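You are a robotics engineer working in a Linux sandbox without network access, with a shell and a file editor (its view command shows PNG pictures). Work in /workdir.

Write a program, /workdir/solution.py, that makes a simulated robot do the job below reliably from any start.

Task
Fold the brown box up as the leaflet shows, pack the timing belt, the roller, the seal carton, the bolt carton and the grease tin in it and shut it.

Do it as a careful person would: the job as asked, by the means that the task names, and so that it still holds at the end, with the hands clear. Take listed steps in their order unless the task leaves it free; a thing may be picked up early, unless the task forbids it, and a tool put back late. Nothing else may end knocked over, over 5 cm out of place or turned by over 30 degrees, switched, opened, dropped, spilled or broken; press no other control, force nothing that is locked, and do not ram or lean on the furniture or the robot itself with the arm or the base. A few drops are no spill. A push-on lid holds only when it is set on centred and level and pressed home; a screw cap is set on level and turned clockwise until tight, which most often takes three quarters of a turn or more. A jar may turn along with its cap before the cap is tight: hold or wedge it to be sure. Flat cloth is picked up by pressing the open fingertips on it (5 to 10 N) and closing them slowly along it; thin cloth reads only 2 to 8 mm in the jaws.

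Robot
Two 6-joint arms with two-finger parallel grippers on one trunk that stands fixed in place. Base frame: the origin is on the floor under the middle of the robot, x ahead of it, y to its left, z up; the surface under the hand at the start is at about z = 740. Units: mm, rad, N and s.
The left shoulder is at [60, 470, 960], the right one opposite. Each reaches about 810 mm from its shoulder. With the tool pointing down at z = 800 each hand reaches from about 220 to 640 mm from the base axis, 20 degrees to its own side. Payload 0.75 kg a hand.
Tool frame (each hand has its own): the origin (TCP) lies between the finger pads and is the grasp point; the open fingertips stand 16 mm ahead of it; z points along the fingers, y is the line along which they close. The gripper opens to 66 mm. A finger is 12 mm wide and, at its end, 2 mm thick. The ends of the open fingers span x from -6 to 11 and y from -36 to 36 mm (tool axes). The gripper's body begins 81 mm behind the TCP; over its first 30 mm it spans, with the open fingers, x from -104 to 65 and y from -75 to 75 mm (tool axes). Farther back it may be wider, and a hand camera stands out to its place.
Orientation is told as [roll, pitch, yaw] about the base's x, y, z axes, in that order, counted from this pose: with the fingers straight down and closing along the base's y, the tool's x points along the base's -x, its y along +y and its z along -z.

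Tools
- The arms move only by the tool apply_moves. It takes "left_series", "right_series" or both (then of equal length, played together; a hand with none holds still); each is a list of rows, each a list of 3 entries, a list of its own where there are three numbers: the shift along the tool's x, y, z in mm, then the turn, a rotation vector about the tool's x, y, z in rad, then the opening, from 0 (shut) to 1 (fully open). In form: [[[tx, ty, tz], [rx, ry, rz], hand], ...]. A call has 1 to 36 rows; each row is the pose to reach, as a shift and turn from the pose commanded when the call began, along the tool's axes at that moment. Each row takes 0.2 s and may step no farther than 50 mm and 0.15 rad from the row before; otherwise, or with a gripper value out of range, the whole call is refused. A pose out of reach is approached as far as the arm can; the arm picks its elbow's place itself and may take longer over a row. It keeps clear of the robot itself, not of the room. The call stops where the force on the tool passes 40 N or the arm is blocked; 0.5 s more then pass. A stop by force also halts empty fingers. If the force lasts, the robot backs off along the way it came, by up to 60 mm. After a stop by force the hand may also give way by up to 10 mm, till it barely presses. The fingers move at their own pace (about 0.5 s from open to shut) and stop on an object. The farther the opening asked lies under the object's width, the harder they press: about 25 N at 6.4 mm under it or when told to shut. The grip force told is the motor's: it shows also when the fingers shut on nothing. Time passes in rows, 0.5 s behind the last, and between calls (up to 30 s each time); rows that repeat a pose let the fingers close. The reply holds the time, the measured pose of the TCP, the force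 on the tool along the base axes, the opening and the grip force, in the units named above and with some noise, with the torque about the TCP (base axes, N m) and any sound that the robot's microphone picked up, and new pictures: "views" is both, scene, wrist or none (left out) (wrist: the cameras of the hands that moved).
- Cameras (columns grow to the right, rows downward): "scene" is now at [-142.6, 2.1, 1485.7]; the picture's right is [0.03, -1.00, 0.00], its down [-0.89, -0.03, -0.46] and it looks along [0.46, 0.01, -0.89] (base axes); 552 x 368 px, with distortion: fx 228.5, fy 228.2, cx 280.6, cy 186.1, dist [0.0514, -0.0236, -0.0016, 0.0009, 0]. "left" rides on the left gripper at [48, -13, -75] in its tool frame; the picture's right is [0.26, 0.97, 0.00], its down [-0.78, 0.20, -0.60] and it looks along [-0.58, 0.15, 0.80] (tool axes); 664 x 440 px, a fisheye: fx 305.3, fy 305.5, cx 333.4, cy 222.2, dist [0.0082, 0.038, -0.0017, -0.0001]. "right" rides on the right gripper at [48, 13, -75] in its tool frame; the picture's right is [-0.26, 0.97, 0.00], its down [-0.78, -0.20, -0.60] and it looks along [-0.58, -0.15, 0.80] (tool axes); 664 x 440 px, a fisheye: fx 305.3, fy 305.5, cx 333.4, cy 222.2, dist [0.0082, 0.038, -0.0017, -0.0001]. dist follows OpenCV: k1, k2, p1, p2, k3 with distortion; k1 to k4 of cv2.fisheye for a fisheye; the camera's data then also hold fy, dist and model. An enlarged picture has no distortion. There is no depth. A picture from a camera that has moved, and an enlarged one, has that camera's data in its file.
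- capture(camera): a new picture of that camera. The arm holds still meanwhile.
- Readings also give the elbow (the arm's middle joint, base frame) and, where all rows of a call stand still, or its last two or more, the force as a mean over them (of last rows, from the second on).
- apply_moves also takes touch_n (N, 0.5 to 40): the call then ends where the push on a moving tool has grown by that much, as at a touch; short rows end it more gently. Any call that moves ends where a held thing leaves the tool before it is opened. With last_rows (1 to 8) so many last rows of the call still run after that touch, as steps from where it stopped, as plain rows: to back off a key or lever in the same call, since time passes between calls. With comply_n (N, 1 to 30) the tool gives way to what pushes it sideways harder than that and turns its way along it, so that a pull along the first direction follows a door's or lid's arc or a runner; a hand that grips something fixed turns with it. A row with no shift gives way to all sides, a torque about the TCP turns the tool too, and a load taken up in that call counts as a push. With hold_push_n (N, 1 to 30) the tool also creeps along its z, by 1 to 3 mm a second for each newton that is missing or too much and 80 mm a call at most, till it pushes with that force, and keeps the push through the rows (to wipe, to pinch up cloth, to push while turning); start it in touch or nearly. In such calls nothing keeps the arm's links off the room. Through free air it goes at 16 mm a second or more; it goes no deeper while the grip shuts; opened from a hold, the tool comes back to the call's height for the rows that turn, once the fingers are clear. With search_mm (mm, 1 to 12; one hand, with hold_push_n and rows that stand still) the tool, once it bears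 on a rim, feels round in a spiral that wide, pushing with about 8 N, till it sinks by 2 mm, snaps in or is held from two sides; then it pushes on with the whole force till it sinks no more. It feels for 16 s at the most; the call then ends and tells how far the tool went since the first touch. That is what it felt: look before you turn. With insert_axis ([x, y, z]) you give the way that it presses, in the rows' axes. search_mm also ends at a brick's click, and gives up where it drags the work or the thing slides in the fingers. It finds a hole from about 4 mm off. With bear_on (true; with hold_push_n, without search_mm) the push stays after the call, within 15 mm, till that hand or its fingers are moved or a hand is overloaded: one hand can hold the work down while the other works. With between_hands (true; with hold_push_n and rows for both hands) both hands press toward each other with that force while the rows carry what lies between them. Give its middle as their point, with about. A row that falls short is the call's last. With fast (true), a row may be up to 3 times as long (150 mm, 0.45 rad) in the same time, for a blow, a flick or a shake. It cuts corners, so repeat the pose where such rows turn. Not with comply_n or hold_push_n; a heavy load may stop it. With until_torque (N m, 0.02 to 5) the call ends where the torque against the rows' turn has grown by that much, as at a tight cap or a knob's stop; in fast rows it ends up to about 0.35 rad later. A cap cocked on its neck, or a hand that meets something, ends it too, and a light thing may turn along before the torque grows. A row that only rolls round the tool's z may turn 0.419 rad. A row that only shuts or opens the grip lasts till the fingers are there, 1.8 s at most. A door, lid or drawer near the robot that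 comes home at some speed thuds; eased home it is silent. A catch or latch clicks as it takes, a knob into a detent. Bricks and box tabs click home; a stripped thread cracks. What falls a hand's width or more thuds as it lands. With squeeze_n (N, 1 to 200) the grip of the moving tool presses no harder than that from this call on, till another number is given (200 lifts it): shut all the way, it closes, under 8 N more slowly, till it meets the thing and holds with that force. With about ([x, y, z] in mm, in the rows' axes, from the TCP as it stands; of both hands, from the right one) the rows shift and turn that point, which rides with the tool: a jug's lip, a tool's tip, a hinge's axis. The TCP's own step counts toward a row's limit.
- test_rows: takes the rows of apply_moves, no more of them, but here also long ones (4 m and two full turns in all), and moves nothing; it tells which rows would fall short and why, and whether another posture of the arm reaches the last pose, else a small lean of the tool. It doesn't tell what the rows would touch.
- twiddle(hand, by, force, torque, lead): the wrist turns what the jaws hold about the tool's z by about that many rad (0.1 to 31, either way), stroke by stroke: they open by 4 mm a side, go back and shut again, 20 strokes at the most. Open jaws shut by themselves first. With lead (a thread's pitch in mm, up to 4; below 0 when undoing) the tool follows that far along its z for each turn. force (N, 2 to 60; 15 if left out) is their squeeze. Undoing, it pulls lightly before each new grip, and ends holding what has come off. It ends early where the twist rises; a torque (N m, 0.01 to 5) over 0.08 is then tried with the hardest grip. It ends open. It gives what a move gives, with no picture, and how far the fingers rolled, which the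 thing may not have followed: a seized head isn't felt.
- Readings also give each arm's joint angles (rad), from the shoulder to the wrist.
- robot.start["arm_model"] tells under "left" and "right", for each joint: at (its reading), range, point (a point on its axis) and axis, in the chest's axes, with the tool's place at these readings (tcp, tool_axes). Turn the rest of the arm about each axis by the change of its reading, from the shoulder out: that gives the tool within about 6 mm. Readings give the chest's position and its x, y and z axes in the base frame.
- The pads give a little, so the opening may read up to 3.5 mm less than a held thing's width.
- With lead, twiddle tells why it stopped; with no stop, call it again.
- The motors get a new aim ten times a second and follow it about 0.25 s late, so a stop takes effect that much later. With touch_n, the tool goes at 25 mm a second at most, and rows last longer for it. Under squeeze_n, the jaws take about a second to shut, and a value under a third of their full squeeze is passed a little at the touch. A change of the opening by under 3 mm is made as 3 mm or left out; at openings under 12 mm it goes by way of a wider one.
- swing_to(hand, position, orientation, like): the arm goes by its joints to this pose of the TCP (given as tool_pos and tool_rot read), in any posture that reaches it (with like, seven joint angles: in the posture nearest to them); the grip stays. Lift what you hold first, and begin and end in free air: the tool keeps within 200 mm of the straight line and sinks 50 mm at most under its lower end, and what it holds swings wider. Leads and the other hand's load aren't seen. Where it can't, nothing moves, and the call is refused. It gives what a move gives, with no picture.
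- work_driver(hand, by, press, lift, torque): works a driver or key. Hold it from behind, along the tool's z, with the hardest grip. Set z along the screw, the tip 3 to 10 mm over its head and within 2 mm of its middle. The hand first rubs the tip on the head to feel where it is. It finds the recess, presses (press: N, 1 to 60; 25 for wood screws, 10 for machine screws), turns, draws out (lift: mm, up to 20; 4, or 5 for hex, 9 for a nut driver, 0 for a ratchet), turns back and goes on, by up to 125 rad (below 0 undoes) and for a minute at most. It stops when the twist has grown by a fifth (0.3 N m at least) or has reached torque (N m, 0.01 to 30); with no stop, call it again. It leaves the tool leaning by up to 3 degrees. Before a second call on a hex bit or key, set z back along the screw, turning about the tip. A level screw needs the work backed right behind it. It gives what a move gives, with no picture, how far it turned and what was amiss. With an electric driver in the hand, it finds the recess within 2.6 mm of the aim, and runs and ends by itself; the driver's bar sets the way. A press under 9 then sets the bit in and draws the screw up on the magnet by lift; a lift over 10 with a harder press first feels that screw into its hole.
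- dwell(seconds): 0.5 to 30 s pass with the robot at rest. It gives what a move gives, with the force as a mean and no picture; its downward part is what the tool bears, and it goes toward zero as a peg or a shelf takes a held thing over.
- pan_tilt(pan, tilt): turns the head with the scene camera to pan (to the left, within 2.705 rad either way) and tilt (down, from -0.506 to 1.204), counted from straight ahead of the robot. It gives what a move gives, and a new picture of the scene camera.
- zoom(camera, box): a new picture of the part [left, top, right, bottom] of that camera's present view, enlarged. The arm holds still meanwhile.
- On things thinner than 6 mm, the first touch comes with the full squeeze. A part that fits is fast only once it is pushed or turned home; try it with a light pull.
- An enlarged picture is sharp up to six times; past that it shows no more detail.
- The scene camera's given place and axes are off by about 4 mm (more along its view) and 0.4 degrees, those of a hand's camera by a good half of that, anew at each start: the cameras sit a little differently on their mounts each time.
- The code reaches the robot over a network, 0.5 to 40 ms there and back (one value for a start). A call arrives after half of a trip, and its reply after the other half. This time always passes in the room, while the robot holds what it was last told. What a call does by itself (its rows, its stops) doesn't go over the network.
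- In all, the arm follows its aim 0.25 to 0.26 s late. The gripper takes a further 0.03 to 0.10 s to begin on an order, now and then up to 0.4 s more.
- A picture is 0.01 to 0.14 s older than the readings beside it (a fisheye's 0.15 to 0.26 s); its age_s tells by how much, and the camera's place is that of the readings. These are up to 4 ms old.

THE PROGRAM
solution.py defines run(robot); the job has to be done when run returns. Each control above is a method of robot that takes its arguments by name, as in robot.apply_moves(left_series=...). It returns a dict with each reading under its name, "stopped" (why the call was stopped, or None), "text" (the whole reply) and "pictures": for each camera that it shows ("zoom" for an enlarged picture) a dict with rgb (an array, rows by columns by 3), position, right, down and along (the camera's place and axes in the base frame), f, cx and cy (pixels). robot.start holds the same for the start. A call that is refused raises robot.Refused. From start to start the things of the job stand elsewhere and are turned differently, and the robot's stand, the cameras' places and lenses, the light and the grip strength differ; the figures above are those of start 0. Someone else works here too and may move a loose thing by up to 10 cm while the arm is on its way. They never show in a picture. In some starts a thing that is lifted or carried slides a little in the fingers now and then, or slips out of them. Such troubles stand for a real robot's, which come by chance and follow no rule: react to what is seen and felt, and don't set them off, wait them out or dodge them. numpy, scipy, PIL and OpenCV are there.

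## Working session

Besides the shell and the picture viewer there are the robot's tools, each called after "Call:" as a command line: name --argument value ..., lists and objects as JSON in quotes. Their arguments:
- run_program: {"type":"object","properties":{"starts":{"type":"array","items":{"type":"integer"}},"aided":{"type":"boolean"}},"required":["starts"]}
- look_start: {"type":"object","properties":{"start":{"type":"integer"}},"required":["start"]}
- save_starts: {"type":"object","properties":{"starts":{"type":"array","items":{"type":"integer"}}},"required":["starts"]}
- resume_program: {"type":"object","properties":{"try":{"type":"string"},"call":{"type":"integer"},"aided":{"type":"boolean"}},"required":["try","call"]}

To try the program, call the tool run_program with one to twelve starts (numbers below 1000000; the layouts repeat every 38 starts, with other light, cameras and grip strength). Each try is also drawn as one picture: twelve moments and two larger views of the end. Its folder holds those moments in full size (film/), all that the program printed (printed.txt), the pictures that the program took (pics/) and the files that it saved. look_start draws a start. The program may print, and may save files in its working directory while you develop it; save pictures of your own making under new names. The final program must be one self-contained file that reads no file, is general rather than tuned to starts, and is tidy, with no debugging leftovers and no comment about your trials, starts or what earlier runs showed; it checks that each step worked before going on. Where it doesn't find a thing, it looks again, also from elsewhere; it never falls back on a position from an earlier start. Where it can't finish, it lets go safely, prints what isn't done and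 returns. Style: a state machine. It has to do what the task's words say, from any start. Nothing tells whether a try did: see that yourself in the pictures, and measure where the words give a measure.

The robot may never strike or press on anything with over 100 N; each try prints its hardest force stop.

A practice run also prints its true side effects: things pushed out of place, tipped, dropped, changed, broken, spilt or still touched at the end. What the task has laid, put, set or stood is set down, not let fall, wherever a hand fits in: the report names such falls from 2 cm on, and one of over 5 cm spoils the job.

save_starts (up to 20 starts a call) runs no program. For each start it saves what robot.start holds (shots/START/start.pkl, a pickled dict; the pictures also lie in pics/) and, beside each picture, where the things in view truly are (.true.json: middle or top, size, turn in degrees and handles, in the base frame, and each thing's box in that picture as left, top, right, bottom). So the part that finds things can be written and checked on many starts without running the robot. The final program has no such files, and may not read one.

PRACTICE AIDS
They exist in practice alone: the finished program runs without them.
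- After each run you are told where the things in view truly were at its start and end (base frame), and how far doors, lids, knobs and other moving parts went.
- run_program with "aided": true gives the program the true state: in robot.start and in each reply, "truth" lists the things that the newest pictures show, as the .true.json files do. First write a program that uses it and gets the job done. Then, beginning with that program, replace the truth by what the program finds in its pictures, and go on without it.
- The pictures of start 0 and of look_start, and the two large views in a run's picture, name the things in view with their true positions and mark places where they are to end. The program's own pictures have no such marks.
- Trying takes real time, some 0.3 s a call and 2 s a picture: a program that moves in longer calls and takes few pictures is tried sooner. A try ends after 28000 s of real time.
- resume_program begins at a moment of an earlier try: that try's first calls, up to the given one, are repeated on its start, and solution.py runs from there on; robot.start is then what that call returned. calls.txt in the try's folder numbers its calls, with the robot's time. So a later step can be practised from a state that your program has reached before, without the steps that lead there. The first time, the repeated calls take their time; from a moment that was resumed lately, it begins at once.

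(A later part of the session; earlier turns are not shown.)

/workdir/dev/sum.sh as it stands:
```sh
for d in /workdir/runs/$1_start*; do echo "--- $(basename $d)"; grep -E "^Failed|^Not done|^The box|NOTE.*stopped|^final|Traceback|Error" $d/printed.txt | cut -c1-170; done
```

Call:
run_program --starts '[102,103,104,105,106,107,108,109,110,111,112,113]'

```text
start 102: the program ran to its end; ended at 1642 s after 887 calls; force stops 0; side effects: none; picture: runs/161_start102/film.png
truly, at the start (base frame, mm): brown box middle [321.0, -64.0, 741.0], turned 20.0 degrees; timing belt middle [577.0, -357.0, 753.0], turned 16.0 degrees; brown box inside top [320.0, -63.0, 743.0], turned 20.0 degrees; roller middle [377.0, -410.0, 753.0], turned 27.0 degrees; seal carton middle [520.0, 386.0, 751.0], turned -82.0 degrees; bolt carton middle [410.0, 319.0, 752.0], turned -171.0 degrees; grease tin middle [310.0, 393.0, 752.0], turned 83.0 degrees; brown box right lid wing middle [350.0, 191.0, 741.0], turned to 0.0 degrees (shut 90.0, open 0.0); brown box right back ear middle [399.0, 87.0, 741.0], turned to 0.0 degrees (shut 90.0, open 0.0); brown box lid middle [243.0, 148.0, 741.0], turned to -0.0 degrees (shut 90.0, open 0.0); brown box back wall middle [281.0, 44.0, 741.0], turned to -0.0 degrees (shut 90.0, open 0.0); brown box lid flap middle [206.0, 248.0, 741.0], turned to 0.0 degrees (shut 90.0, open 0.0); brown box left side middle [203.0, -108.0, 741.0], turned to 0.0 degrees (shut 90.0, open 0.0); brown box right side middle [439.0, -21.0, 741.0], turned to 0.0 degrees (shut 90.0, open 0.0); brown box front wall middle [361.0, -173.0, 741.0], turned to -0.0 degrees (shut 90.0, open 0.0); brown box left back ear middle [164.0, 1.0, 741.0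], turned to 0.0 degrees (shut 90.0, open 0.0)
truly, at the end (base frame, mm): brown box middle [377.0, -29.0, 741.0], turned -1.0 degrees; brown box inside top [377.0, -27.0, 743.0], turned -1.0 degrees; grease tin middle [438.0, 8.0, 755.0], turned -99.0 degrees; vice jaw middle [183.0, -780.0, 950.0], slid to -0.0 (shut 0.0, open 80.0); vice screw bar middle [108.0, -780.0, 926.0], turned to -0.0 degrees (shut 0.0, open 200.0); scrap tray middle [425.0, 710.0, 753.0], turned -90.0 degrees
truly, parts that move: brown box right lid wing turns from 90 (shut) to 0 (open) degrees: 0 at the start, 0 to 166.5 on the way, 87.7 at the end; brown box right back ear turns from 90 (shut) to 0 (open) degrees: 0 at the start, -73.5 to 156.5 on the way, 89.4 at the end; brown box lid turns from 90 (shut) to 0 (open) degrees: -0 at the start, -0.3 to 92.7 on the way, 92.7 at the end; brown box back wall turns from 90 (shut) to 0 (open) degrees: -0 at the start, -0.2 to 90.5 on the way, 87.3 at the end; brown box lid flap turns from 90 (shut) to 0 (open) degrees: 0 at the start, 0 to 110.7 on the way, 86.9 at the end; brown box left side turns from 90 (shut) to 0 (open) degrees: 0 at the start, 0 to 158.3 on the way, 89.4 at the end; brown box right side turns from 90 (shut) to 0 (open) degrees: 0 at the start, 0 to 159.5 on the way, 89.4 at the end; brown box front wall turns from 90 (shut) to 0 (open) degrees: -0 at the start, -0.2 to 90.7 on the way, 89.4 at the end
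The box is folded, packed and shut.

start 103: the program ran to its end; ended at 1772 s after 949 calls; force stops 0; side effects: none; picture: runs/161_start103/film.png
truly, at the start (base frame, mm): brown box middle [476.0, -119.0, 741.0], turned 9.0 degrees; timing belt middle [748.0, -345.0, 753.0], turned 158.0 degrees; brown box inside top [476.0, -117.0, 743.0], turned 9.0 degrees; roller middle [459.0, -399.0, 753.0], turned -120.0 degrees; seal carton middle [610.0, 334.0, 751.0], turned 52.0 degrees; bolt carton middle [494.0, 454.0, 752.0], turned 177.0 degrees; grease tin middle [309.0, 256.0, 752.0], turned -16.0 degrees; brown box left lid wing middle [328.0, 91.0, 741.0], turned to 0.0 degrees (shut 90.0, open 0.0); brown box lid middle [443.0, 105.0, 741.0], turned to 0.0 degrees (shut 90.0, open 0.0); brown box lid flap middle [427.0, 210.0, 741.0], turned to 0.0 degrees (shut 90.0, open 0.0); brown box left back ear middle [335.0, -24.0, 741.0], turned to 0.0 degrees (shut 90.0, open 0.0); brown box left side middle [352.0, -138.0, 741.0], turned to 0.0 degrees (shut 90.0, open 0.0); brown box back wall middle [459.0, -5.0, 741.0], turned to -0.0 degrees (shut 90.0, open 0.0); brown box right lid wing middle [556.0, 125.0, 741.0], turned to 0.0 degrees (shut 90.0, open 0.0); brown box left front ear middle [370.0, -254.0, 741.0], turned to -0.0 degrees (shut 90.0, open 0.0); brown box right back ear middle [583.0, 14.0, 741.0], turned to 0.0 degrees (shut 90.0, open 0.0)
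truly, at the end (base frame, mm): brown box middle [380.0, -27.0, 741.0], turned -2.0 degrees; brown box inside top [380.0, -26.0, 743.0], turned -2.0 degrees; grease tin middle [442.0, 10.0, 755.0], turned 164.0 degrees; vice jaw middle [283.0, -780.0, 950.0], slid to -0.0 (shut 0.0, open 80.0); vice screw bar middle [208.0, -780.0, 926.0], turned to -0.0 degrees (shut 0.0, open 200.0); scrap tray middle [525.0, 710.0, 753.0], turned -90.0 degrees
truly, parts that move: brown box left lid wing turns from 90 (shut) to 0 (open) degrees: 0 at the start, 0 to 159.1 on the way, 89.2 at the end; brown box lid turns from 90 (shut) to 0 (open) degrees: 0 at the start, -0.4 to 92.6 on the way, 92.6 at the end; brown box lid flap turns from 90 (shut) to 0 (open) degrees: 0 at the start, 0 to 108.5 on the way, 86.9 at the end; brown box left back ear turns from 90 (shut) to 0 (open) degrees: 0 at the start, -67.7 to 158.1 on the way, 89.4 at the end; brown box left side turns from 90 (shut) to 0 (open) degrees: 0 at the start, 0 to 157.2 on the way, 89.3 at the end; brown box back wall turns from 90 (shut) to 0 (open) degrees: -0 at the start, -0.2 to 90.5 on the way, 87.3 at the end; brown box right lid wing turns from 90 (shut) to 0 (open) degrees: 0 at the start, 0 to 162.4 on the way, 93.9 at the end; brown box left front ear turns from 90 (shut) to 0 (open) degrees: -0 at the start, -67.7 to 146 on the way, 89.6 at the end
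Failed to raise the far side: the roller is not in the fingers.
The box is folded, packed and shut.

start 104: the program ran to its end; ended at 1729 s after 936 calls; force stops 0; side effects: none; picture: runs/161_start104/film.png
truly, at the start (base frame, mm): brown box middle [425.0, -70.0, 741.0], turned 9.0 degrees; timing belt middle [369.0, -468.0, 753.0], turned -127.0 degrees; brown box inside top [425.0, -68.0, 743.0], turned 9.0 degrees; roller middle [286.0, -343.0, 753.0], turned 166.0 degrees; seal carton middle [301.0, 333.0, 751.0], turned 172.0 degrees; bolt carton middle [540.0, 248.0, 752.0], turned -73.0 degrees; grease tin middle [691.0, 218.0, 752.0], turned -120.0 degrees; brown box left front ear middle [319.0, -205.0, 741.0], turned to -0.0 degrees (shut 90.0, open 0.0); brown box front wall middle [442.0, -184.0, 741.0], turned to -0.0 degrees (shut 90.0, open 0.0); brown box wall top middle [447.0, -211.0, 741.0], turned to -0.0 degrees (shut 90.0, open 0.0); brown box inner wall middle [451.0, -238.0, 741.0], turned to 0.0 degrees (shut 90.0, open 0.0); brown box left side middle [301.0, -89.0, 741.0], turned to 0.0 degrees (shut 90.0, open 0.0); scrap tray middle [475.0, 660.0, 753.0], turned -90.0 degrees; brown box right front ear middle [567.0, -167.0, 741.0], turned to -0.0 degrees (shut 90.0, open 0.0); brown box left back ear middle [283.0, 25.0, 741.0], turned to 0.0 degrees (shut 90.0, open 0.0); brown box right side middle [549.0, -51.0, 741.0], turned to 0.0 degrees (shut 90.0, open 0.0)
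truly, at the end (base frame, mm): brown box middle [374.0, -27.0, 741.0], turned -1.0 degrees; brown box inside top [374.0, -25.0, 743.0], turned -1.0 degrees; grease tin middle [437.0, 11.0, 755.0], turned -91.0 degrees; vice jaw middle [233.0, -830.0, 950.0], slid to -0.0 (shut 0.0, open 80.0); vice screw bar middle [158.0, -830.0, 926.0], turned to -0.0 degrees (shut 0.0, open 200.0); scrap tray middle [475.0, 660.0, 753.0], turned -90.0 degrees
truly, parts that move: brown box left front ear turns from 90 (shut) to 0 (open) degrees: -0 at the start, -71.4 to 147.1 on the way, 89.6 at the end; brown box front wall turns from 90 (shut) to 0 (open) degrees: -0 at the start, -0.2 to 90.6 on the way, 89.4 at the end; brown box wall top turns from 90 (shut) to 0 (open) degrees: -0 at the start, -0.1 to 98.6 on the way, 93.5 at the end; brown box inner wall turns from 90 (shut) to 0 (open) degrees: 0 at the start, -1.3 to 110.2 on the way, 85.6 at the end; brown box left side turns from 90 (shut) to 0 (open) degrees: 0 at the start, 0 to 159 on the way, 89.6 at the end; brown box right front ear turns from 90 (shut) to 0 (open) degrees: -0 at the start, -76.1 to 147.1 on the way, 89.6 at the end; brown box left back ear turns from 90 (shut) to 0 (open) degrees: 0 at the start, -71.4 to 158.8 on the way, 89.4 at the end; brown box right side turns from 90 (shut) to 0 (open) degrees: 0 at the start, 0 to 160.2 on the way, 89.6 at the end
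The box is folded, packed and shut.

start 105: the program ran to its end; ended at 1707 s after 929 calls; force stops 0; side effects: none; picture: runs/161_start105/film.png
truly, at the start (base frame, mm): brown box middle [395.0, -95.0, 741.0], turned -3.0 degrees; timing belt middle [595.0, -370.0, 753.0], turned 148.0 degrees; brown box inside top [395.0, -93.0, 743.0], turned -3.0 degrees; roller middle [399.0, -370.0, 753.0], turned 14.0 degrees; seal carton middle [591.0, 353.0, 751.0], turned -133.0 degrees; bolt carton middle [318.0, 371.0, 752.0], turned 151.0 degrees; grease tin middle [624.0, 256.0, 752.0], turned 129.0 degrees; brown box front wall middle [389.0, -211.0, 741.0], turned to -0.0 degrees (shut 90.0, open 0.0); brown box wall top middle [388.0, -238.0, 741.0], turned to -0.0 degrees (shut 90.0, open 0.0); brown box inner wall middle [387.0, -265.0, 741.0], turned to 0.0 degrees (shut 90.0, open 0.0); brown box left lid wing middle [290.0, 140.0, 741.0], turned to 0.0 degrees (shut 90.0, open 0.0); brown box lid middle [405.0, 131.0, 741.0], turned to 0.0 degrees (shut 90.0, open 0.0); brown box right front ear middle [514.0, -218.0, 741.0], turned to -0.0 degrees (shut 90.0, open 0.0); brown box left back ear middle [275.0, 26.0, 741.0], turned to 0.0 degrees (shut 90.0, open 0.0); brown box back wall middle [400.0, 21.0, 741.0], turned to -0.0 degrees (shut 90.0, open 0.0); brown box left front ear middle [264.0, -206.0, 741.0], turned to -0.0 degrees (shut 90.0, open 0.0)
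truly, at the end (base frame, mm): brown box middle [381.0, -19.0, 741.0], turned 0.0 degrees; brown box inside top [381.0, -17.0, 743.0], turned 0.0 degrees; grease tin middle [444.0, 18.0, 755.0], turned -22.0 degrees; vice jaw middle [283.0, -780.0, 950.0], slid to -0.0 (shut 0.0, open 80.0); vice screw bar middle [208.0, -780.0, 926.0], turned to -0.0 degrees (shut 0.0, open 200.0); scrap tray middle [525.0, 710.0, 753.0], turned -90.0 degrees
truly, parts that move: brown box front wall turns from 90 (shut) to 0 (open) degrees: -0 at the start, -0.2 to 90.6 on the way, 89.4 at the end; brown box wall top turns from 90 (shut) to 0 (open) degrees: -0 at the start, -0.1 to 97.5 on the way, 94 at the end; brown box inner wall turns from 90 (shut) to 0 (open) degrees: 0 at the start, 0 to 110.2 on the way, 85.1 at the end; brown box left lid wing turns from 90 (shut) to 0 (open) degrees: 0 at the start, 0 to 160.1 on the way, 89.6 at the end; brown box lid turns from 90 (shut) to 0 (open) degrees: 0 at the start, -0.3 to 92.9 on the way, 92.9 at the end; brown box right front ear turns from 90 (shut) to 0 (open) degrees: -0 at the start, -76.1 to 143.4 on the way, 89.6 at the end; brown box left back ear turns from 90 (shut) to 0 (open) degrees: 0 at the start, -73.7 to 159.1 on the way, 89.4 at the end; brown box back wall turns from 90 (shut) to 0 (open) degrees: -0 at the start, -0.2 to 90.5 on the way, 87.4 at the end
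The box is folded, packed and shut.

start 106: the program ran to its end; ended at 1836 s after 980 calls; force stops 1, the hardest at 40 N; side effects: none; picture: runs/161_start106/film.png
truly, at the start (base frame, mm): brown box middle [337.0, -105.0, 741.0], turned -9.0 degrees; timing belt middle [652.0, -430.0, 753.0], turned -155.0 degrees; brown box inside top [337.0, -104.0, 743.0], turned -9.0 degrees; roller middle [357.0, -468.0, 753.0], turned 38.0 degrees; seal carton middle [357.0, 333.0, 751.0], turned 170.0 degrees; bolt carton middle [453.0, 356.0, 752.0], turned -92.0 degrees; grease tin middle [527.0, 246.0, 752.0], turned -17.0 degrees; brown box lid middle [374.0, 118.0, 741.0], turned to 0.0 degrees (shut 90.0, open 0.0); brown box back wall middle [356.0, 9.0, 741.0], turned to -0.0 degrees (shut 90.0, open 0.0); brown box left lid wing middle [261.0, 140.0, 741.0], turned to 0.0 degrees (shut 90.0, open 0.0); brown box left back ear middle [232.0, 29.0, 741.0], turned to 0.0 degrees (shut 90.0, open 0.0); brown box lid flap middle [392.0, 222.0, 741.0], turned to 0.0 degrees (shut 90.0, open 0.0); brown box right lid wing middle [489.0, 102.0, 741.0], turned to 0.0 degrees (shut 90.0, open 0.0); brown box front wall middle [318.0, -220.0, 741.0], turned to -0.0 degrees (shut 90.0, open 0.0); brown box right back ear middle [480.0, -12.0, 741.0], turned to 0.0 degrees (shut 90.0, open 0.0); brown box wall top middle [313.0, -247.0, 741.0], turned to -0.0 degrees (shut 90.0, open 0.0)
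truly, at the end (base frame, mm): brown box middle [374.0, -18.0, 741.0], turned 1.0 degrees; brown box inside top [374.0, -16.0, 743.0], turned 1.0 degrees; grease tin middle [437.0, 20.0, 755.0], turned 74.0 degrees; vice jaw middle [183.0, -830.0, 950.0], slid to -0.0 (shut 0.0, open 80.0); scrap tray middle [425.0, 660.0, 753.0], turned -90.0 degrees
truly, parts that move: brown box lid turns from 90 (shut) to 0 (open) degrees: 0 at the start, -0.6 to 92.9 on the way, 92.9 at the end; brown box back wall turns from 90 (shut) to 0 (open) degrees: -0 at the start, -0.2 to 90.5 on the way, 87.3 at the end; brown box left lid wing turns from 90 (shut) to 0 (open) degrees: 0 at the start, 0 to 159.3 on the way, 89.3 at the end; brown box left back ear turns from 90 (shut) to 0 (open) degrees: 0 at the start, -68.5 to 156.9 on the way, 89.4 at the end; brown box lid flap turns from 90 (shut) to 0 (open) degrees: 0 at the start, 0 to 110.8 on the way, 86.7 at the end; brown box right lid wing turns from 90 (shut) to 0 (open) degrees: 0 at the start, 0 to 157.7 on the way, 88 at the end; brown box front wall turns from 90 (shut) to 0 (open) degrees: -0 at the start, -0.2 to 90.6 on the way, 89.4 at the end; brown box right back ear turns from 90 (shut) to 0 (open) degrees: 0 at the start, -75.8 to 156.9 on the way, 89.4 at the end
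Failed to raise the far side: the bolt carton is not in the fingers.
Failed to raise the near wing: a move was stopped: stopped in row 2 (left hand): the force on the tool passed its limit at 40 N (the readings are from after the stop); the commanded pose is now the measured one.
The box is folded, packed and shut.

start 107: the program ran to its end; ended at 1840 s after 983 calls; force stops 1, the hardest at 40 N; side effects: none; picture: runs/161_start107/film.png
truly, at the start (base frame, mm): brown box middle [403.0, -238.0, 741.0], turned 21.0 degrees; timing belt middle [629.0, -506.0, 753.0], turned 154.0 degrees; brown box inside top [402.0, -236.0, 743.0], turned 21.0 degrees; roller middle [390.0, -529.0, 753.0], turned 55.0 degrees; seal carton middle [318.0, 240.0, 751.0], turned -83.0 degrees; bolt carton middle [442.0, 252.0, 752.0], turned -106.0 degrees; grease tin middle [580.0, 241.0, 752.0], turned 78.0 degrees; brown box lid middle [320.0, -27.0, 741.0], turned to 0.0 degrees (shut 90.0, open 0.0); brown box lid flap middle [281.0, 72.0, 741.0], turned to 0.0 degrees (shut 90.0, open 0.0); brown box left side middle [286.0, -284.0, 741.0], turned to 0.0 degrees (shut 90.0, open 0.0); brown box left lid wing middle [211.0, -66.0, 741.0], turned to 0.0 degrees (shut 90.0, open 0.0); brown box back wall middle [361.0, -130.0, 741.0], turned to -0.0 degrees (shut 90.0, open 0.0); brown box left back ear middle [244.0, -176.0, 741.0], turned to 0.0 degrees (shut 90.0, open 0.0); brown box right lid wing middle [427.0, 18.0, 741.0], turned to 0.0 degrees (shut 90.0, open 0.0); brown box front wall middle [445.0, -345.0, 741.0], turned to -0.0 degrees (shut 90.0, open 0.0); brown box left front ear middle [329.0, -393.0, 741.0], turned to -0.0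 degrees (shut 90.0, open 0.0)
truly, at the end (base frame, mm): brown box middle [376.0, -22.0, 741.0], turned 0.0 degrees; brown box inside top [376.0, -20.0, 743.0], turned 0.0 degrees; grease tin middle [439.0, 16.0, 755.0], turned -102.0 degrees; scrap tray middle [475.0, 610.0, 753.0], turned -90.0 degrees; vice jaw middle [233.0, -880.0, 950.0], slid to -0.0 (shut 0.0, open 80.0); vice screw bar middle [158.0, -880.0, 926.0], turned to -0.0 degrees (shut 0.0, open 200.0)
truly, parts that move: brown box lid turns from 90 (shut) to 0 (open) degrees: 0 at the start, -0.3 to 92.9 on the way, 92.9 at the end; brown box lid flap turns from 90 (shut) to 0 (open) degrees: 0 at the start, 0 to 110.9 on the way, 86.7 at the end; brown box left side turns from 90 (shut) to 0 (open) degrees: 0 at the start, 0 to 158.7 on the way, 89.6 at the end; brown box left lid wing turns from 90 (shut) to 0 (open) degrees: 0 at the start, 0 to 160.1 on the way, 89.1 at the end; brown box back wall turns from 90 (shut) to 0 (open) degrees: -0 at the start, -0.2 to 90.5 on the way, 87.3 at the end; brown box left back ear turns from 90 (shut) to 0 (open) degrees: 0 at the start, -71.5 to 156.5 on the way, 89.4 at the end; brown box right lid wing turns from 90 (shut) to 0 (open) degrees: 0 at the start, 0 to 159.2 on the way, 88.7 at the end; brown box front wall turns from 90 (shut) to 0 (open) degrees: -0 at the start, -0.2 to 90.7 on the way, 89.4 at the end
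Failed to raise the far side: a move was stopped: stopped in row 13 (right hand): the force on the tool passed its limit at 40 N (the readings are from after the stop); the commanded pose is now the measured one.
The box is folded, packed and shut.

start 108: the program ran to its end; ended at 1738 s after 916 calls; force stops 0; side effects: none; picture: runs/161_start108/film.png
truly, at the start (base frame, mm): brown box middle [368.0, -45.0, 741.0], turned -21.0 degrees; timing belt middle [647.0, -354.0, 753.0], turned -2.0 degrees; brown box inside top [369.0, -43.0, 743.0], turned -21.0 degrees; roller middle [304.0, -388.0, 753.0], turned 107.0 degrees; seal carton middle [298.0, 279.0, 751.0], turned -37.0 degrees; bolt carton middle [529.0, 315.0, 752.0], turned -114.0 degrees; grease tin middle [668.0, 396.0, 752.0], turned 122.0 degrees; brown box front wall middle [328.0, -153.0, 741.0], turned to -0.0 degrees (shut 90.0, open 0.0); brown box wall top middle [318.0, -179.0, 741.0], turned to -0.0 degrees (shut 90.0, open 0.0); brown box inner wall middle [309.0, -204.0, 741.0], turned to 0.0 degrees (shut 90.0, open 0.0); brown box left front ear middle [210.0, -111.0, 741.0], turned to -0.0 degrees (shut 90.0, open 0.0); brown box right front ear middle [445.0, -199.0, 741.0], turned to -0.0 degrees (shut 90.0, open 0.0); brown box left side middle [251.0, -1.0, 741.0], turned to 0.0 degrees (shut 90.0, open 0.0); brown box left lid wing middle [340.0, 211.0, 741.0], turned to 0.0 degrees (shut 90.0, open 0.0); brown box right side middle [486.0, -89.0, 741.0], turned to 0.0 degrees (shut 90.0, open 0.0); brown box left back ear middle [291.0, 107.0, 741.0], turned to 0.0 degrees (shut 90.0, open 0.0)
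truly, at the end (base frame, mm): brown box middle [382.0, -23.0, 741.0], turned 0.0 degrees; brown box inside top [382.0, -21.0, 743.0], turned 0.0 degrees; roller middle [447.0, -52.0, 756.0], turned -74.0 degrees; bolt carton middle [384.0, -54.0, 755.0], turned 90.0 degrees; grease tin middle [443.0, 16.0, 755.0], turned 151.0 degrees; vice jaw middle [233.0, -780.0, 950.0], slid to -0.0 (shut 0.0, open 80.0); vice screw bar middle [158.0, -780.0, 926.0], turned to -0.0 degrees (shut 0.0, open 200.0); scrap tray middle [475.0, 710.0, 753.0], turned -90.0 degrees
truly, parts that move: brown box front wall turns from 90 (shut) to 0 (open) degrees: -0 at the start, -0.2 to 90.7 on the way, 89.4 at the end; brown box wall top turns from 90 (shut) to 0 (open) degrees: -0 at the start, -0.1 to 85.6 on the way, 83.3 at the end; brown box inner wall turns from 90 (shut) to 0 (open) degrees: 0 at the start, 0 to 126.6 on the way, 95.8 at the end; brown box left front ear turns from 90 (shut) to 0 (open) degrees: -0 at the start, -67.6 to 143.9 on the way, 89.6 at the end; brown box right front ear turns from 90 (shut) to 0 (open) degrees: -0 at the start, -76.4 to 146.4 on the way, 89.6 at the end; brown box left side turns from 90 (shut) to 0 (open) degrees: 0 at the start, 0 to 157.9 on the way, 88.8 at the end; brown box left lid wing turns from 90 (shut) to 0 (open) degrees: 0 at the start, 0 to 160.8 on the way, 89.8 at the end; brown box right side turns from 90 (shut) to 0 (open) degrees: 0 at the start, 0 to 160.3 on the way, 88.8 at the end
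The box is folded, packed and shut.

start 109: the program ran to its end; ended at 1775 s after 944 calls; force stops 0; side effects: none; picture: runs/161_start109/film.png
truly, at the start (base frame, mm): brown box middle [456.0, -119.0, 741.0], turned 6.0 degrees; timing belt middle [595.0, -460.0, 753.0], turned -40.0 degrees; brown box inside top [456.0, -118.0, 743.0], turned 6.0 degrees; roller middle [454.0, -393.0, 753.0], turned 85.0 degrees; seal carton middle [388.0, 310.0, 751.0], turned -29.0 degrees; bolt carton middle [667.0, 303.0, 752.0], turned 132.0 degrees; grease tin middle [565.0, 279.0, 752.0], turned -6.0 degrees; brown box left side middle [331.0, -133.0, 741.0], turned to 0.0 degrees (shut 90.0, open 0.0); brown box left front ear middle [344.0, -249.0, 741.0], turned to -0.0 degrees (shut 90.0, open 0.0); brown box lid flap middle [421.0, 211.0, 741.0], turned to 0.0 degrees (shut 90.0, open 0.0); brown box front wall middle [469.0, -234.0, 741.0], turned to -0.0 degrees (shut 90.0, open 0.0); brown box lid middle [432.0, 106.0, 741.0], turned to 0.0 degrees (shut 90.0, open 0.0); brown box left lid wing middle [317.0, 97.0, 741.0], turned to 0.0 degrees (shut 90.0, open 0.0); brown box wall top middle [472.0, -262.0, 741.0], turned to -0.0 degrees (shut 90.0, open 0.0); brown box inner wall middle [474.0, -288.0, 741.0], turned to 0.0 degrees (shut 90.0, open 0.0); brown box left back ear middle [319.0, -18.0, 741.0], turned to 0.0 degrees (shut 90.0, open 0.0)
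truly, at the end (base frame, mm): brown box middle [378.0, -30.0, 741.0], turned -1.0 degrees; brown box inside top [378.0, -28.0, 743.0], turned -1.0 degrees; grease tin middle [444.0, 5.0, 755.0], turned 113.0 degrees; vice jaw middle [283.0, -780.0, 950.0], slid to -0.0 (shut 0.0, open 80.0); vice screw bar middle [208.0, -780.0, 926.0], turned to -0.0 degrees (shut 0.0, open 200.0); scrap tray middle [525.0, 710.0, 753.0], turned -90.0 degrees
truly, parts that move: brown box left side turns from 90 (shut) to 0 (open) degrees: 0 at the start, 0 to 158.9 on the way, 89.7 at the end; brown box left front ear turns from 90 (shut) to 0 (open) degrees: -0 at the start, -71 to 147.3 on the way, 89.6 at the end; brown box lid flap turns from 90 (shut) to 0 (open) degrees: 0 at the start, 0 to 110.8 on the way, 86.7 at the end; brown box front wall turns from 90 (shut) to 0 (open) degrees: -0 at the start, -0.2 to 90.7 on the way, 89.4 at the end; brown box lid turns from 90 (shut) to 0 (open) degrees: 0 at the start, -0.3 to 92.9 on the way, 92.9 at the end; brown box left lid wing turns from 90 (shut) to 0 (open) degrees: 0 at the start, 0 to 160.2 on the way, 89.6 at the end; brown box wall top turns from 90 (shut) to 0 (open) degrees: -0 at the start, -0.1 to 98.3 on the way, 94.1 at the end; brown box inner wall turns from 90 (shut) to 0 (open) degrees: 0 at the start, 0 to 109.6 on the way, 85.1 at the end
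The box is folded, packed and shut.

start 110: the program ran to its end; ended at 1754 s after 934 calls; force stops 0; side effects: none; picture: runs/161_start110/film.png
truly, at the start (base frame, mm): brown box middle [359.0, -121.0, 741.0], turned -2.0 degrees; timing belt middle [369.0, -389.0, 753.0], turned -27.0 degrees; brown box inside top [359.0, -120.0, 743.0], turned -2.0 degrees; roller middle [496.0, -434.0, 753.0], turned -68.0 degrees; seal carton middle [379.0, 318.0, 751.0], turned 59.0 degrees; bolt carton middle [387.0, 405.0, 752.0], turned -93.0 degrees; grease tin middle [514.0, 232.0, 752.0], turned 19.0 degrees; brown box front wall middle [355.0, -237.0, 741.0], turned to -0.0 degrees (shut 90.0, open 0.0); brown box wall top middle [354.0, -264.0, 741.0], turned to -0.0 degrees (shut 90.0, open 0.0); brown box inner wall middle [353.0, -291.0, 741.0], turned to 0.0 degrees (shut 90.0, open 0.0); brown box right front ear middle [480.0, -243.0, 741.0], turned to -0.0 degrees (shut 90.0, open 0.0); brown box right side middle [485.0, -126.0, 741.0], turned to 0.0 degrees (shut 90.0, open 0.0); brown box left front ear middle [230.0, -234.0, 741.0], turned to -0.0 degrees (shut 90.0, open 0.0); brown box left side middle [234.0, -117.0, 741.0], turned to 0.0 degrees (shut 90.0, open 0.0); brown box lid middle [368.0, 105.0, 741.0], turned to 0.0 degrees (shut 90.0, open 0.0); brown box left lid wing middle [252.0, 112.0, 741.0], turned to 0.0 degrees (shut 90.0, open 0.0)
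truly, at the end (base frame, mm): brown box middle [377.0, -26.0, 741.0], turned 0.0 degrees; brown box inside top [377.0, -25.0, 743.0], turned 0.0 degrees; grease tin middle [442.0, 12.0, 755.0], turned 108.0 degrees; vice jaw middle [183.0, -780.0, 950.0], slid to -0.0 (shut 0.0, open 80.0); vice screw bar middle [108.0, -780.0, 926.0], turned to -0.0 degrees (shut 0.0, open 200.0); scrap tray middle [425.0, 710.0, 753.0], turned -90.0 degrees
truly, parts that move: brown box front wall turns from 90 (shut) to 0 (open) degrees: -0 at the start, -0.3 to 90.6 on the way, 89.4 at the end; brown box wall top turns from 90 (shut) to 0 (open) degrees: -0 at the start, -0 to 98.7 on the way, 93.4 at the end; brown box inner wall turns from 90 (shut) to 0 (open) degrees: 0 at the start, -1.2 to 109.8 on the way, 85.7 at the end; brown box right front ear turns from 90 (shut) to 0 (open) degrees: -0 at the start, -76.5 to 144.8 on the way, 89.6 at the end; brown box right side turns from 90 (shut) to 0 (open) degrees: 0 at the start, 0 to 160.3 on the way, 89.6 at the end; brown box left front ear turns from 90 (shut) to 0 (open) degrees: -0 at the start, -69.4 to 162 on the way, 89.6 at the end; brown box left side turns from 90 (shut) to 0 (open) degrees: 0 at the start, 0 to 158.1 on the way, 89.6 at the end; brown box lid turns from 90 (shut) to 0 (open) degrees: 0 at the start, -0.4 to 92.6 on the way, 92.6 at the end
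The box is folded, packed and shut.

start 111: the program ran to its end; ended at 1710 s after 927 calls; force stops 0; side effects: none; picture: runs/161_start111/film.png
truly, at the start (base frame, mm): brown box middle [367.0, -89.0, 741.0], turned 18.0 degrees; timing belt middle [422.0, -440.0, 753.0], turned -18.0 degrees; brown box inside top [366.0, -88.0, 743.0], turned 18.0 degrees; roller middle [298.0, -420.0, 753.0], turned 69.0 degrees; seal carton middle [447.0, 288.0, 751.0], turned -12.0 degrees; bolt carton middle [542.0, 237.0, 752.0], turned 152.0 degrees; grease tin middle [718.0, 226.0, 752.0], turned -92.0 degrees; scrap tray middle [475.0, 660.0, 753.0], turned -90.0 degrees; brown box wall top middle [410.0, -226.0, 741.0], turned to -0.0 degrees (shut 90.0, open 0.0); brown box front wall middle [402.0, -200.0, 741.0], turned to -0.0 degrees (shut 90.0, open 0.0); brown box inner wall middle [419.0, -251.0, 741.0], turned to -0.0 degrees (shut 90.0, open 0.0); brown box left front ear middle [283.0, -239.0, 741.0], turned to -0.0 degrees (shut 90.0, open 0.0); brown box left side middle [247.0, -127.0, 741.0], turned to 0.0 degrees (shut 90.0, open 0.0); brown box right front ear middle [522.0, -163.0, 741.0], turned to -0.0 degrees (shut 90.0, open 0.0); brown box right side middle [487.0, -51.0, 741.0], turned to 0.0 degrees (shut 90.0, open 0.0); brown box back wall middle [332.0, 21.0, 741.0], turned to -0.0 degrees (shut 90.0, open 0.0)
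truly, at the end (base frame, mm): brown box middle [382.0, -17.0, 741.0], turned 0.0 degrees; brown box inside top [382.0, -15.0, 743.0], turned 0.0 degrees; grease tin middle [446.0, 19.0, 755.0], turned -62.0 degrees; vice jaw middle [233.0, -830.0, 950.0], slid to -0.0 (shut 0.0, open 80.0); vice screw bar middle [158.0, -830.0, 926.0], turned to -0.0 degrees (shut 0.0, open 200.0); scrap tray middle [475.0, 660.0, 753.0], turned -90.0 degrees
truly, parts that move: brown box wall top turns from 90 (shut) to 0 (open) degrees: -0 at the start, -0.1 to 98.5 on the way, 92.9 at the end; brown box front wall turns from 90 (shut) to 0 (open) degrees: -0 at the start, -0.2 to 90.6 on the way, 89.4 at the end; brown box inner wall turns from 90 (shut) to 0 (open) degrees: -0 at the start, -1.2 to 109.8 on the way, 86.3 at the end; brown box left front ear turns from 90 (shut) to 0 (open) degrees: -0 at the start, -70.7 to 147.4 on the way, 89.6 at the end; brown box left side turns from 90 (shut) to 0 (open) degrees: 0 at the start, 0 to 158.5 on the way, 89.5 at the end; brown box right front ear turns from 90 (shut) to 0 (open) degrees: -0 at the start, -74.1 to 146.3 on the way, 89.6 at the end; brown box right side turns from 90 (shut) to 0 (open) degrees: 0 at the start, 0 to 159.7 on the way, 89.5 at the end; brown box back wall turns from 90 (shut) to 0 (open) degrees: -0 at the start, -0.2 to 90.5 on the way, 87.4 at the end
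The box is folded, packed and shut.

start 112: the program ran to its end; ended at 1746 s after 927 calls; force stops 0; side effects: none; picture: runs/161_start112/film.png
truly, at the start (base frame, mm): brown box middle [391.0, -202.0, 741.0], turned -7.0 degrees; timing belt middle [538.0, -569.0, 753.0], turned -77.0 degrees; brown box inside top [392.0, -200.0, 743.0], turned -7.0 degrees; roller middle [419.0, -463.0, 753.0], turned 9.0 degrees; seal carton middle [385.0, 229.0, 751.0], turned -95.0 degrees; bolt carton middle [386.0, 317.0, 752.0], turned 109.0 degrees; grease tin middle [540.0, 199.0, 752.0], turned 140.0 degrees; brown box front wall middle [377.0, -317.0, 741.0], turned to -0.0 degrees (shut 90.0, open 0.0); brown box wall top middle [373.0, -344.0, 741.0], turned to -0.0 degrees (shut 90.0, open 0.0); brown box left lid wing middle [306.0, 40.0, 741.0], turned to 0.0 degrees (shut 90.0, open 0.0); brown box inner wall middle [370.0, -371.0, 741.0], turned to 0.0 degrees (shut 90.0, open 0.0); brown box lid middle [421.0, 22.0, 741.0], turned to 0.0 degrees (shut 90.0, open 0.0); brown box left front ear middle [252.0, -302.0, 741.0], turned to -0.0 degrees (shut 90.0, open 0.0); brown box left side middle [267.0, -186.0, 741.0], turned to 0.0 degrees (shut 90.0, open 0.0); brown box lid flap middle [434.0, 127.0, 741.0], turned to 0.0 degrees (shut 90.0, open 0.0); brown box left back ear middle [282.0, -72.0, 741.0], turned to 0.0 degrees (shut 90.0, open 0.0)
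truly, at the end (base frame, mm): brown box middle [385.0, -23.0, 741.0], turned 1.0 degrees; brown box inside top [384.0, -21.0, 743.0], turned 1.0 degrees; grease tin middle [446.0, 15.0, 755.0], turned -128.0 degrees; scrap tray middle [475.0, 610.0, 753.0], turned -90.0 degrees; vice jaw middle [233.0, -880.0, 950.0], slid to -0.0 (shut 0.0, open 80.0); vice screw bar middle [158.0, -880.0, 926.0], turned to -0.0 degrees (shut 0.0, open 200.0)
truly, parts that move: brown box front wall turns from 90 (shut) to 0 (open) degrees: -0 at the start, -0.2 to 90 on the way, 89.4 at the end; brown box wall top turns from 90 (shut) to 0 (open) degrees: -0 at the start, -0 to 97.1 on the way, 93.9 at the end; brown box left lid wing turns from 90 (shut) to 0 (open) degrees: 0 at the start, 0 to 161.6 on the way, 89.5 at the end; brown box inner wall turns from 90 (shut) to 0 (open) degrees: 0 at the start, 0 to 110 on the way, 85.2 at the end; brown box lid turns from 90 (shut) to 0 (open) degrees: 0 at the start, -0.3 to 92.8 on the way, 92.8 at the end; brown box left front ear turns from 90 (shut) to 0 (open) degrees: -0 at the start, -72.9 to 144.7 on the way, 89.6 at the end; brown box left side turns from 90 (shut) to 0 (open) degrees: 0 at the start, 0 to 159.4 on the way, 89.7 at the end; brown box lid flap turns from 90 (shut) to 0 (open) degrees: 0 at the start, 0 to 113.8 on the way, 86.8 at the end
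The box is folded, packed and shut.

start 113: the program ran to its end; ended at 1860 s after 989 calls; force stops 0; side effects: none; picture: runs/161_start113/film.png
truly, at the start (base frame, mm): brown box middle [363.0, -47.0, 741.0], turned 36.0 degrees; timing belt middle [635.0, -297.0, 753.0], turned -6.0 degrees; brown box inside top [362.0, -46.0, 743.0], turned 36.0 degrees; roller middle [399.0, -382.0, 753.0], turned -77.0 degrees; seal carton middle [299.0, 372.0, 751.0], turned 113.0 degrees; bolt carton middle [570.0, 272.0, 752.0], turned -138.0 degrees; grease tin middle [519.0, 347.0, 752.0], turned -98.0 degrees; brown box left side middle [261.0, -122.0, 741.0], turned to 0.0 degrees (shut 90.0, open 0.0); brown box front wall middle [431.0, -141.0, 741.0], turned to -0.0 degrees (shut 90.0, open 0.0); brown box left front ear middle [331.0, -216.0, 741.0], turned to -0.0 degrees (shut 90.0, open 0.0); brown box wall top middle [447.0, -163.0, 741.0], turned to -0.0 degrees (shut 90.0, open 0.0); brown box inner wall middle [463.0, -184.0, 741.0], turned to 0.0 degrees (shut 90.0, open 0.0); brown box back wall middle [294.0, 46.0, 741.0], turned to -0.0 degrees (shut 90.0, open 0.0); brown box left back ear middle [193.0, -29.0, 741.0], turned to 0.0 degrees (shut 90.0, open 0.0); brown box right side middle [464.0, 27.0, 741.0], turned to 0.0 degrees (shut 90.0, open 0.0); brown box right front ear middle [533.0, -68.0, 741.0], turned to -0.0 degrees (shut 90.0, open 0.0)
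truly, at the end (base frame, mm): brown box middle [377.0, -25.0, 741.0], turned -1.0 degrees; brown box inside top [377.0, -23.0, 743.0], turned -1.0 degrees; grease tin middle [440.0, 13.0, 755.0], turned 20.0 degrees; vice jaw middle [183.0, -780.0, 950.0], slid to -0.0 (shut 0.0, open 80.0); vice screw bar middle [108.0, -780.0, 926.0], turned to -0.0 degrees (shut 0.0, open 200.0); scrap tray middle [425.0, 710.0, 753.0], turned -90.0 degrees
truly, parts that move: brown box left side turns from 90 (shut) to 0 (open) degrees: 0 at the start, 0 to 157.7 on the way, 89.6 at the end; brown box front wall turns from 90 (shut) to 0 (open) degrees: -0 at the start, -0.2 to 90.6 on the way, 89.4 at the end; brown box left front ear turns from 90 (shut) to 0 (open) degrees: -0 at the start, -67.4 to 146.7 on the way, 89.6 at the end; brown box wall top turns from 90 (shut) to 0 (open) degrees: -0 at the start, -0.1 to 97.5 on the way, 93.5 at the end; brown box inner wall turns from 90 (shut) to 0 (open) degrees: 0 at the start, -0.1 to 109.8 on the way, 85.6 at the end; brown box back wall turns from 90 (shut) to 0 (open) degrees: -0 at the start, -0.2 to 90.5 on the way, 87.3 at the end; brown box left back ear turns from 90 (shut) to 0 (open) degrees: 0 at the start, -67.3 to 156.3 on the way, 90 at the end; brown box right side turns from 90 (shut) to 0 (open) degrees: 0 at the start, 0 to 159.4 on the way, 89.6 at the end
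The box is folded, packed and shut.
```

```bash
cd /workdir && sh dev/sum.sh 161; ls runs/161_start102/film | head -20; ls runs/161_start102/pics | wc -l; ls runs/161_start102/pics | tail -24; ls runs/161_start102 | head -20; tail -3 runs/161_start102/calls.txt | cut -c1-200
```

```text
--- 161_start102
The box is folded, packed and shut.
--- 161_start103
Failed to raise the far side: the roller is not in the fingers.
The box is folded, packed and shut.
--- 161_start104
The box is folded, packed and shut.
--- 161_start105
The box is folded, packed and shut.
--- 161_start106
Failed to raise the far side: the bolt carton is not in the fingers.
Failed to raise the near wing: a move was stopped: stopped in row 2 (left hand): the force on the tool passed its limit at 40 N (the readings are from after the stop); th
The box is folded, packed and shut.
--- 161_start107
Failed to raise the far side: a move was stopped: stopped in row 13 (right hand): the force on the tool passed its limit at 40 N (the readings are from after the stop); t
The box is folded, packed and shut.
--- 161_start108
The box is folded, packed and shut.
--- 161_start109
The box is folded, packed and shut.
--- 161_start110
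The box is folded, packed and shut.
--- 161_start111
The box is folded, packed and shut.
--- 161_start112
The box is folded, packed and shut.
--- 161_start113
The box is folded, packed and shut.
00_0s.png
01_49s.png
02_99s.png
03_155s.png
04_244s.png
05_376s.png
06_592s.png
07_733s.png
08_907s.png
09_1117s.png
10_1386s.png
11_1642s.png
338
876_zoom.json
876_zoom.png
877_zoom.json
877_zoom.png
878_zoom.json
878_zoom.png
879_zoom.json
879_zoom.png
881_left.json
881_left.png
898_zoom.json
898_zoom.png
899_zoom.json
899_zoom.png
900_zoom.json
900_zoom.png
907_zoom.json
907_zoom.png
914_zoom.json
914_zoom.png
927_zoom.json
927_zoom.png
952_zoom.json
952_zoom.png
calls.txt
film
film.png
pics
printed.txt
solution.py
885 1636.8 s apply_moves
886 1642.3 s apply_moves
887 1642.3 s zoom
```

View /workdir/runs/161_start112/film.png

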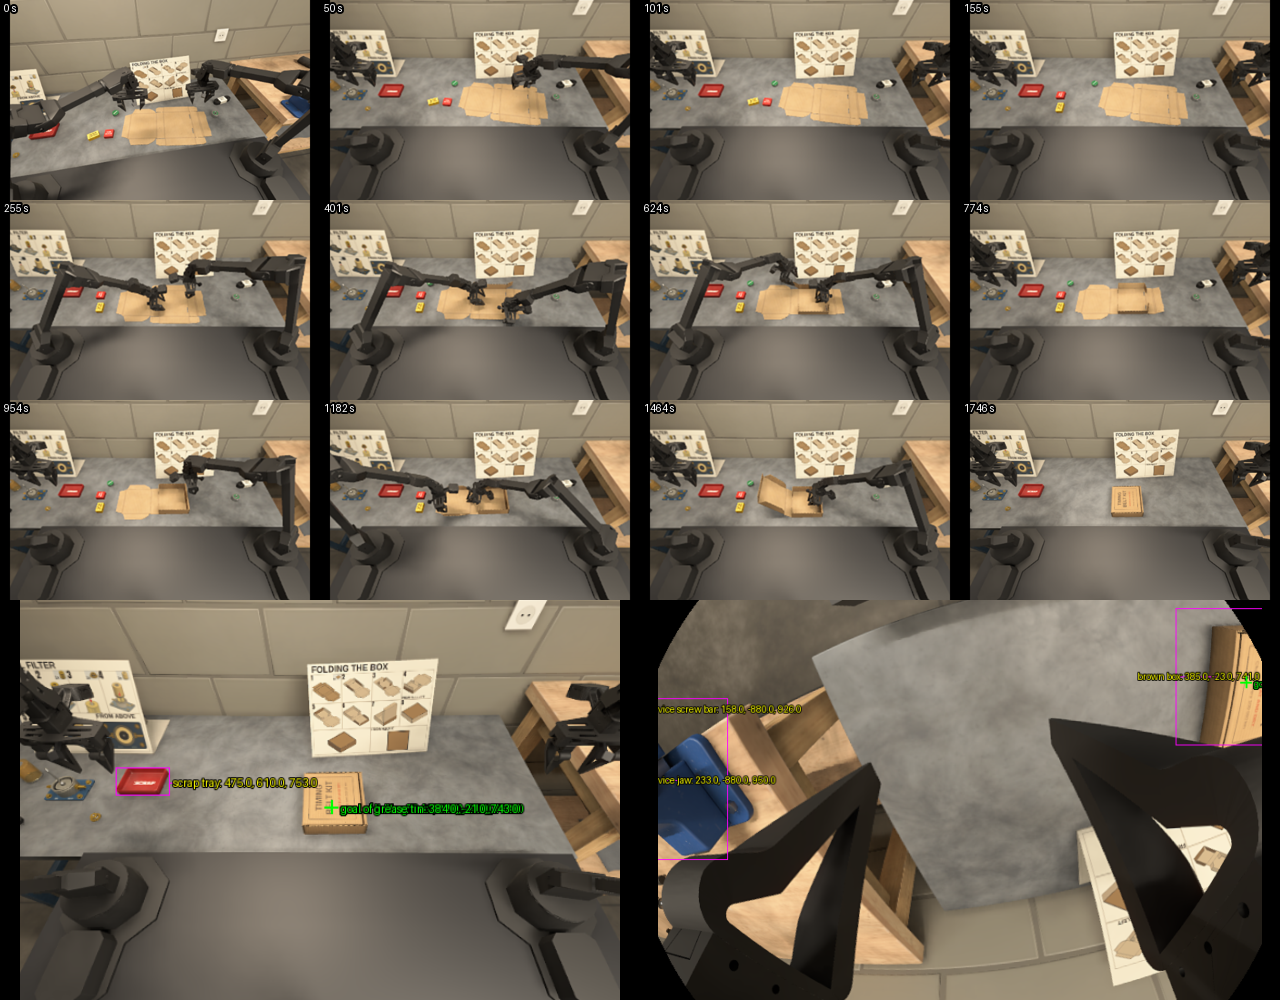

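```bash
cd /workdir && cat > dev/sheet2.py <<'EOF'
import sys, glob, re
from PIL import Image, ImageDraw
run = sys.argv[1]
dirs = sorted(glob.glob(f'runs/{run}_start*'), key=lambda d: int(d.split('start')[1]))
W, H = 330, 250
sheet = Image.new('RGB', (4 * W, ((len(dirs) + 1) // 2) * H))
for n, d in enumerate(dirs):
    z = sorted(glob.glob(d + '/pics/*_zoom.png'), key=lambda p: int(re.search(r'(\d+)_zoom', p).group(1)))
    for k, p in enumerate((z[-5], z[-1])):
        im = Image.open(p).convert('RGB'); w, h = im.size
        im = im.crop((int(w * .2), int(h * .12), int(w * .92), int(h * .9))).resize((W, H))
        ImageDraw.Draw(im).text((4, 4), d.split('/')[1] + ' ' + p.split('/')[-1], fill=(255, 255, 0))
        sheet.paste(im, (((n % 2) * 2 + k) * W, (n // 2) * H))
sheet.save(f'dev/sheet_{run}.png')
EOF
python3 dev/sheet2.py 161
```

```text
(no output)
```

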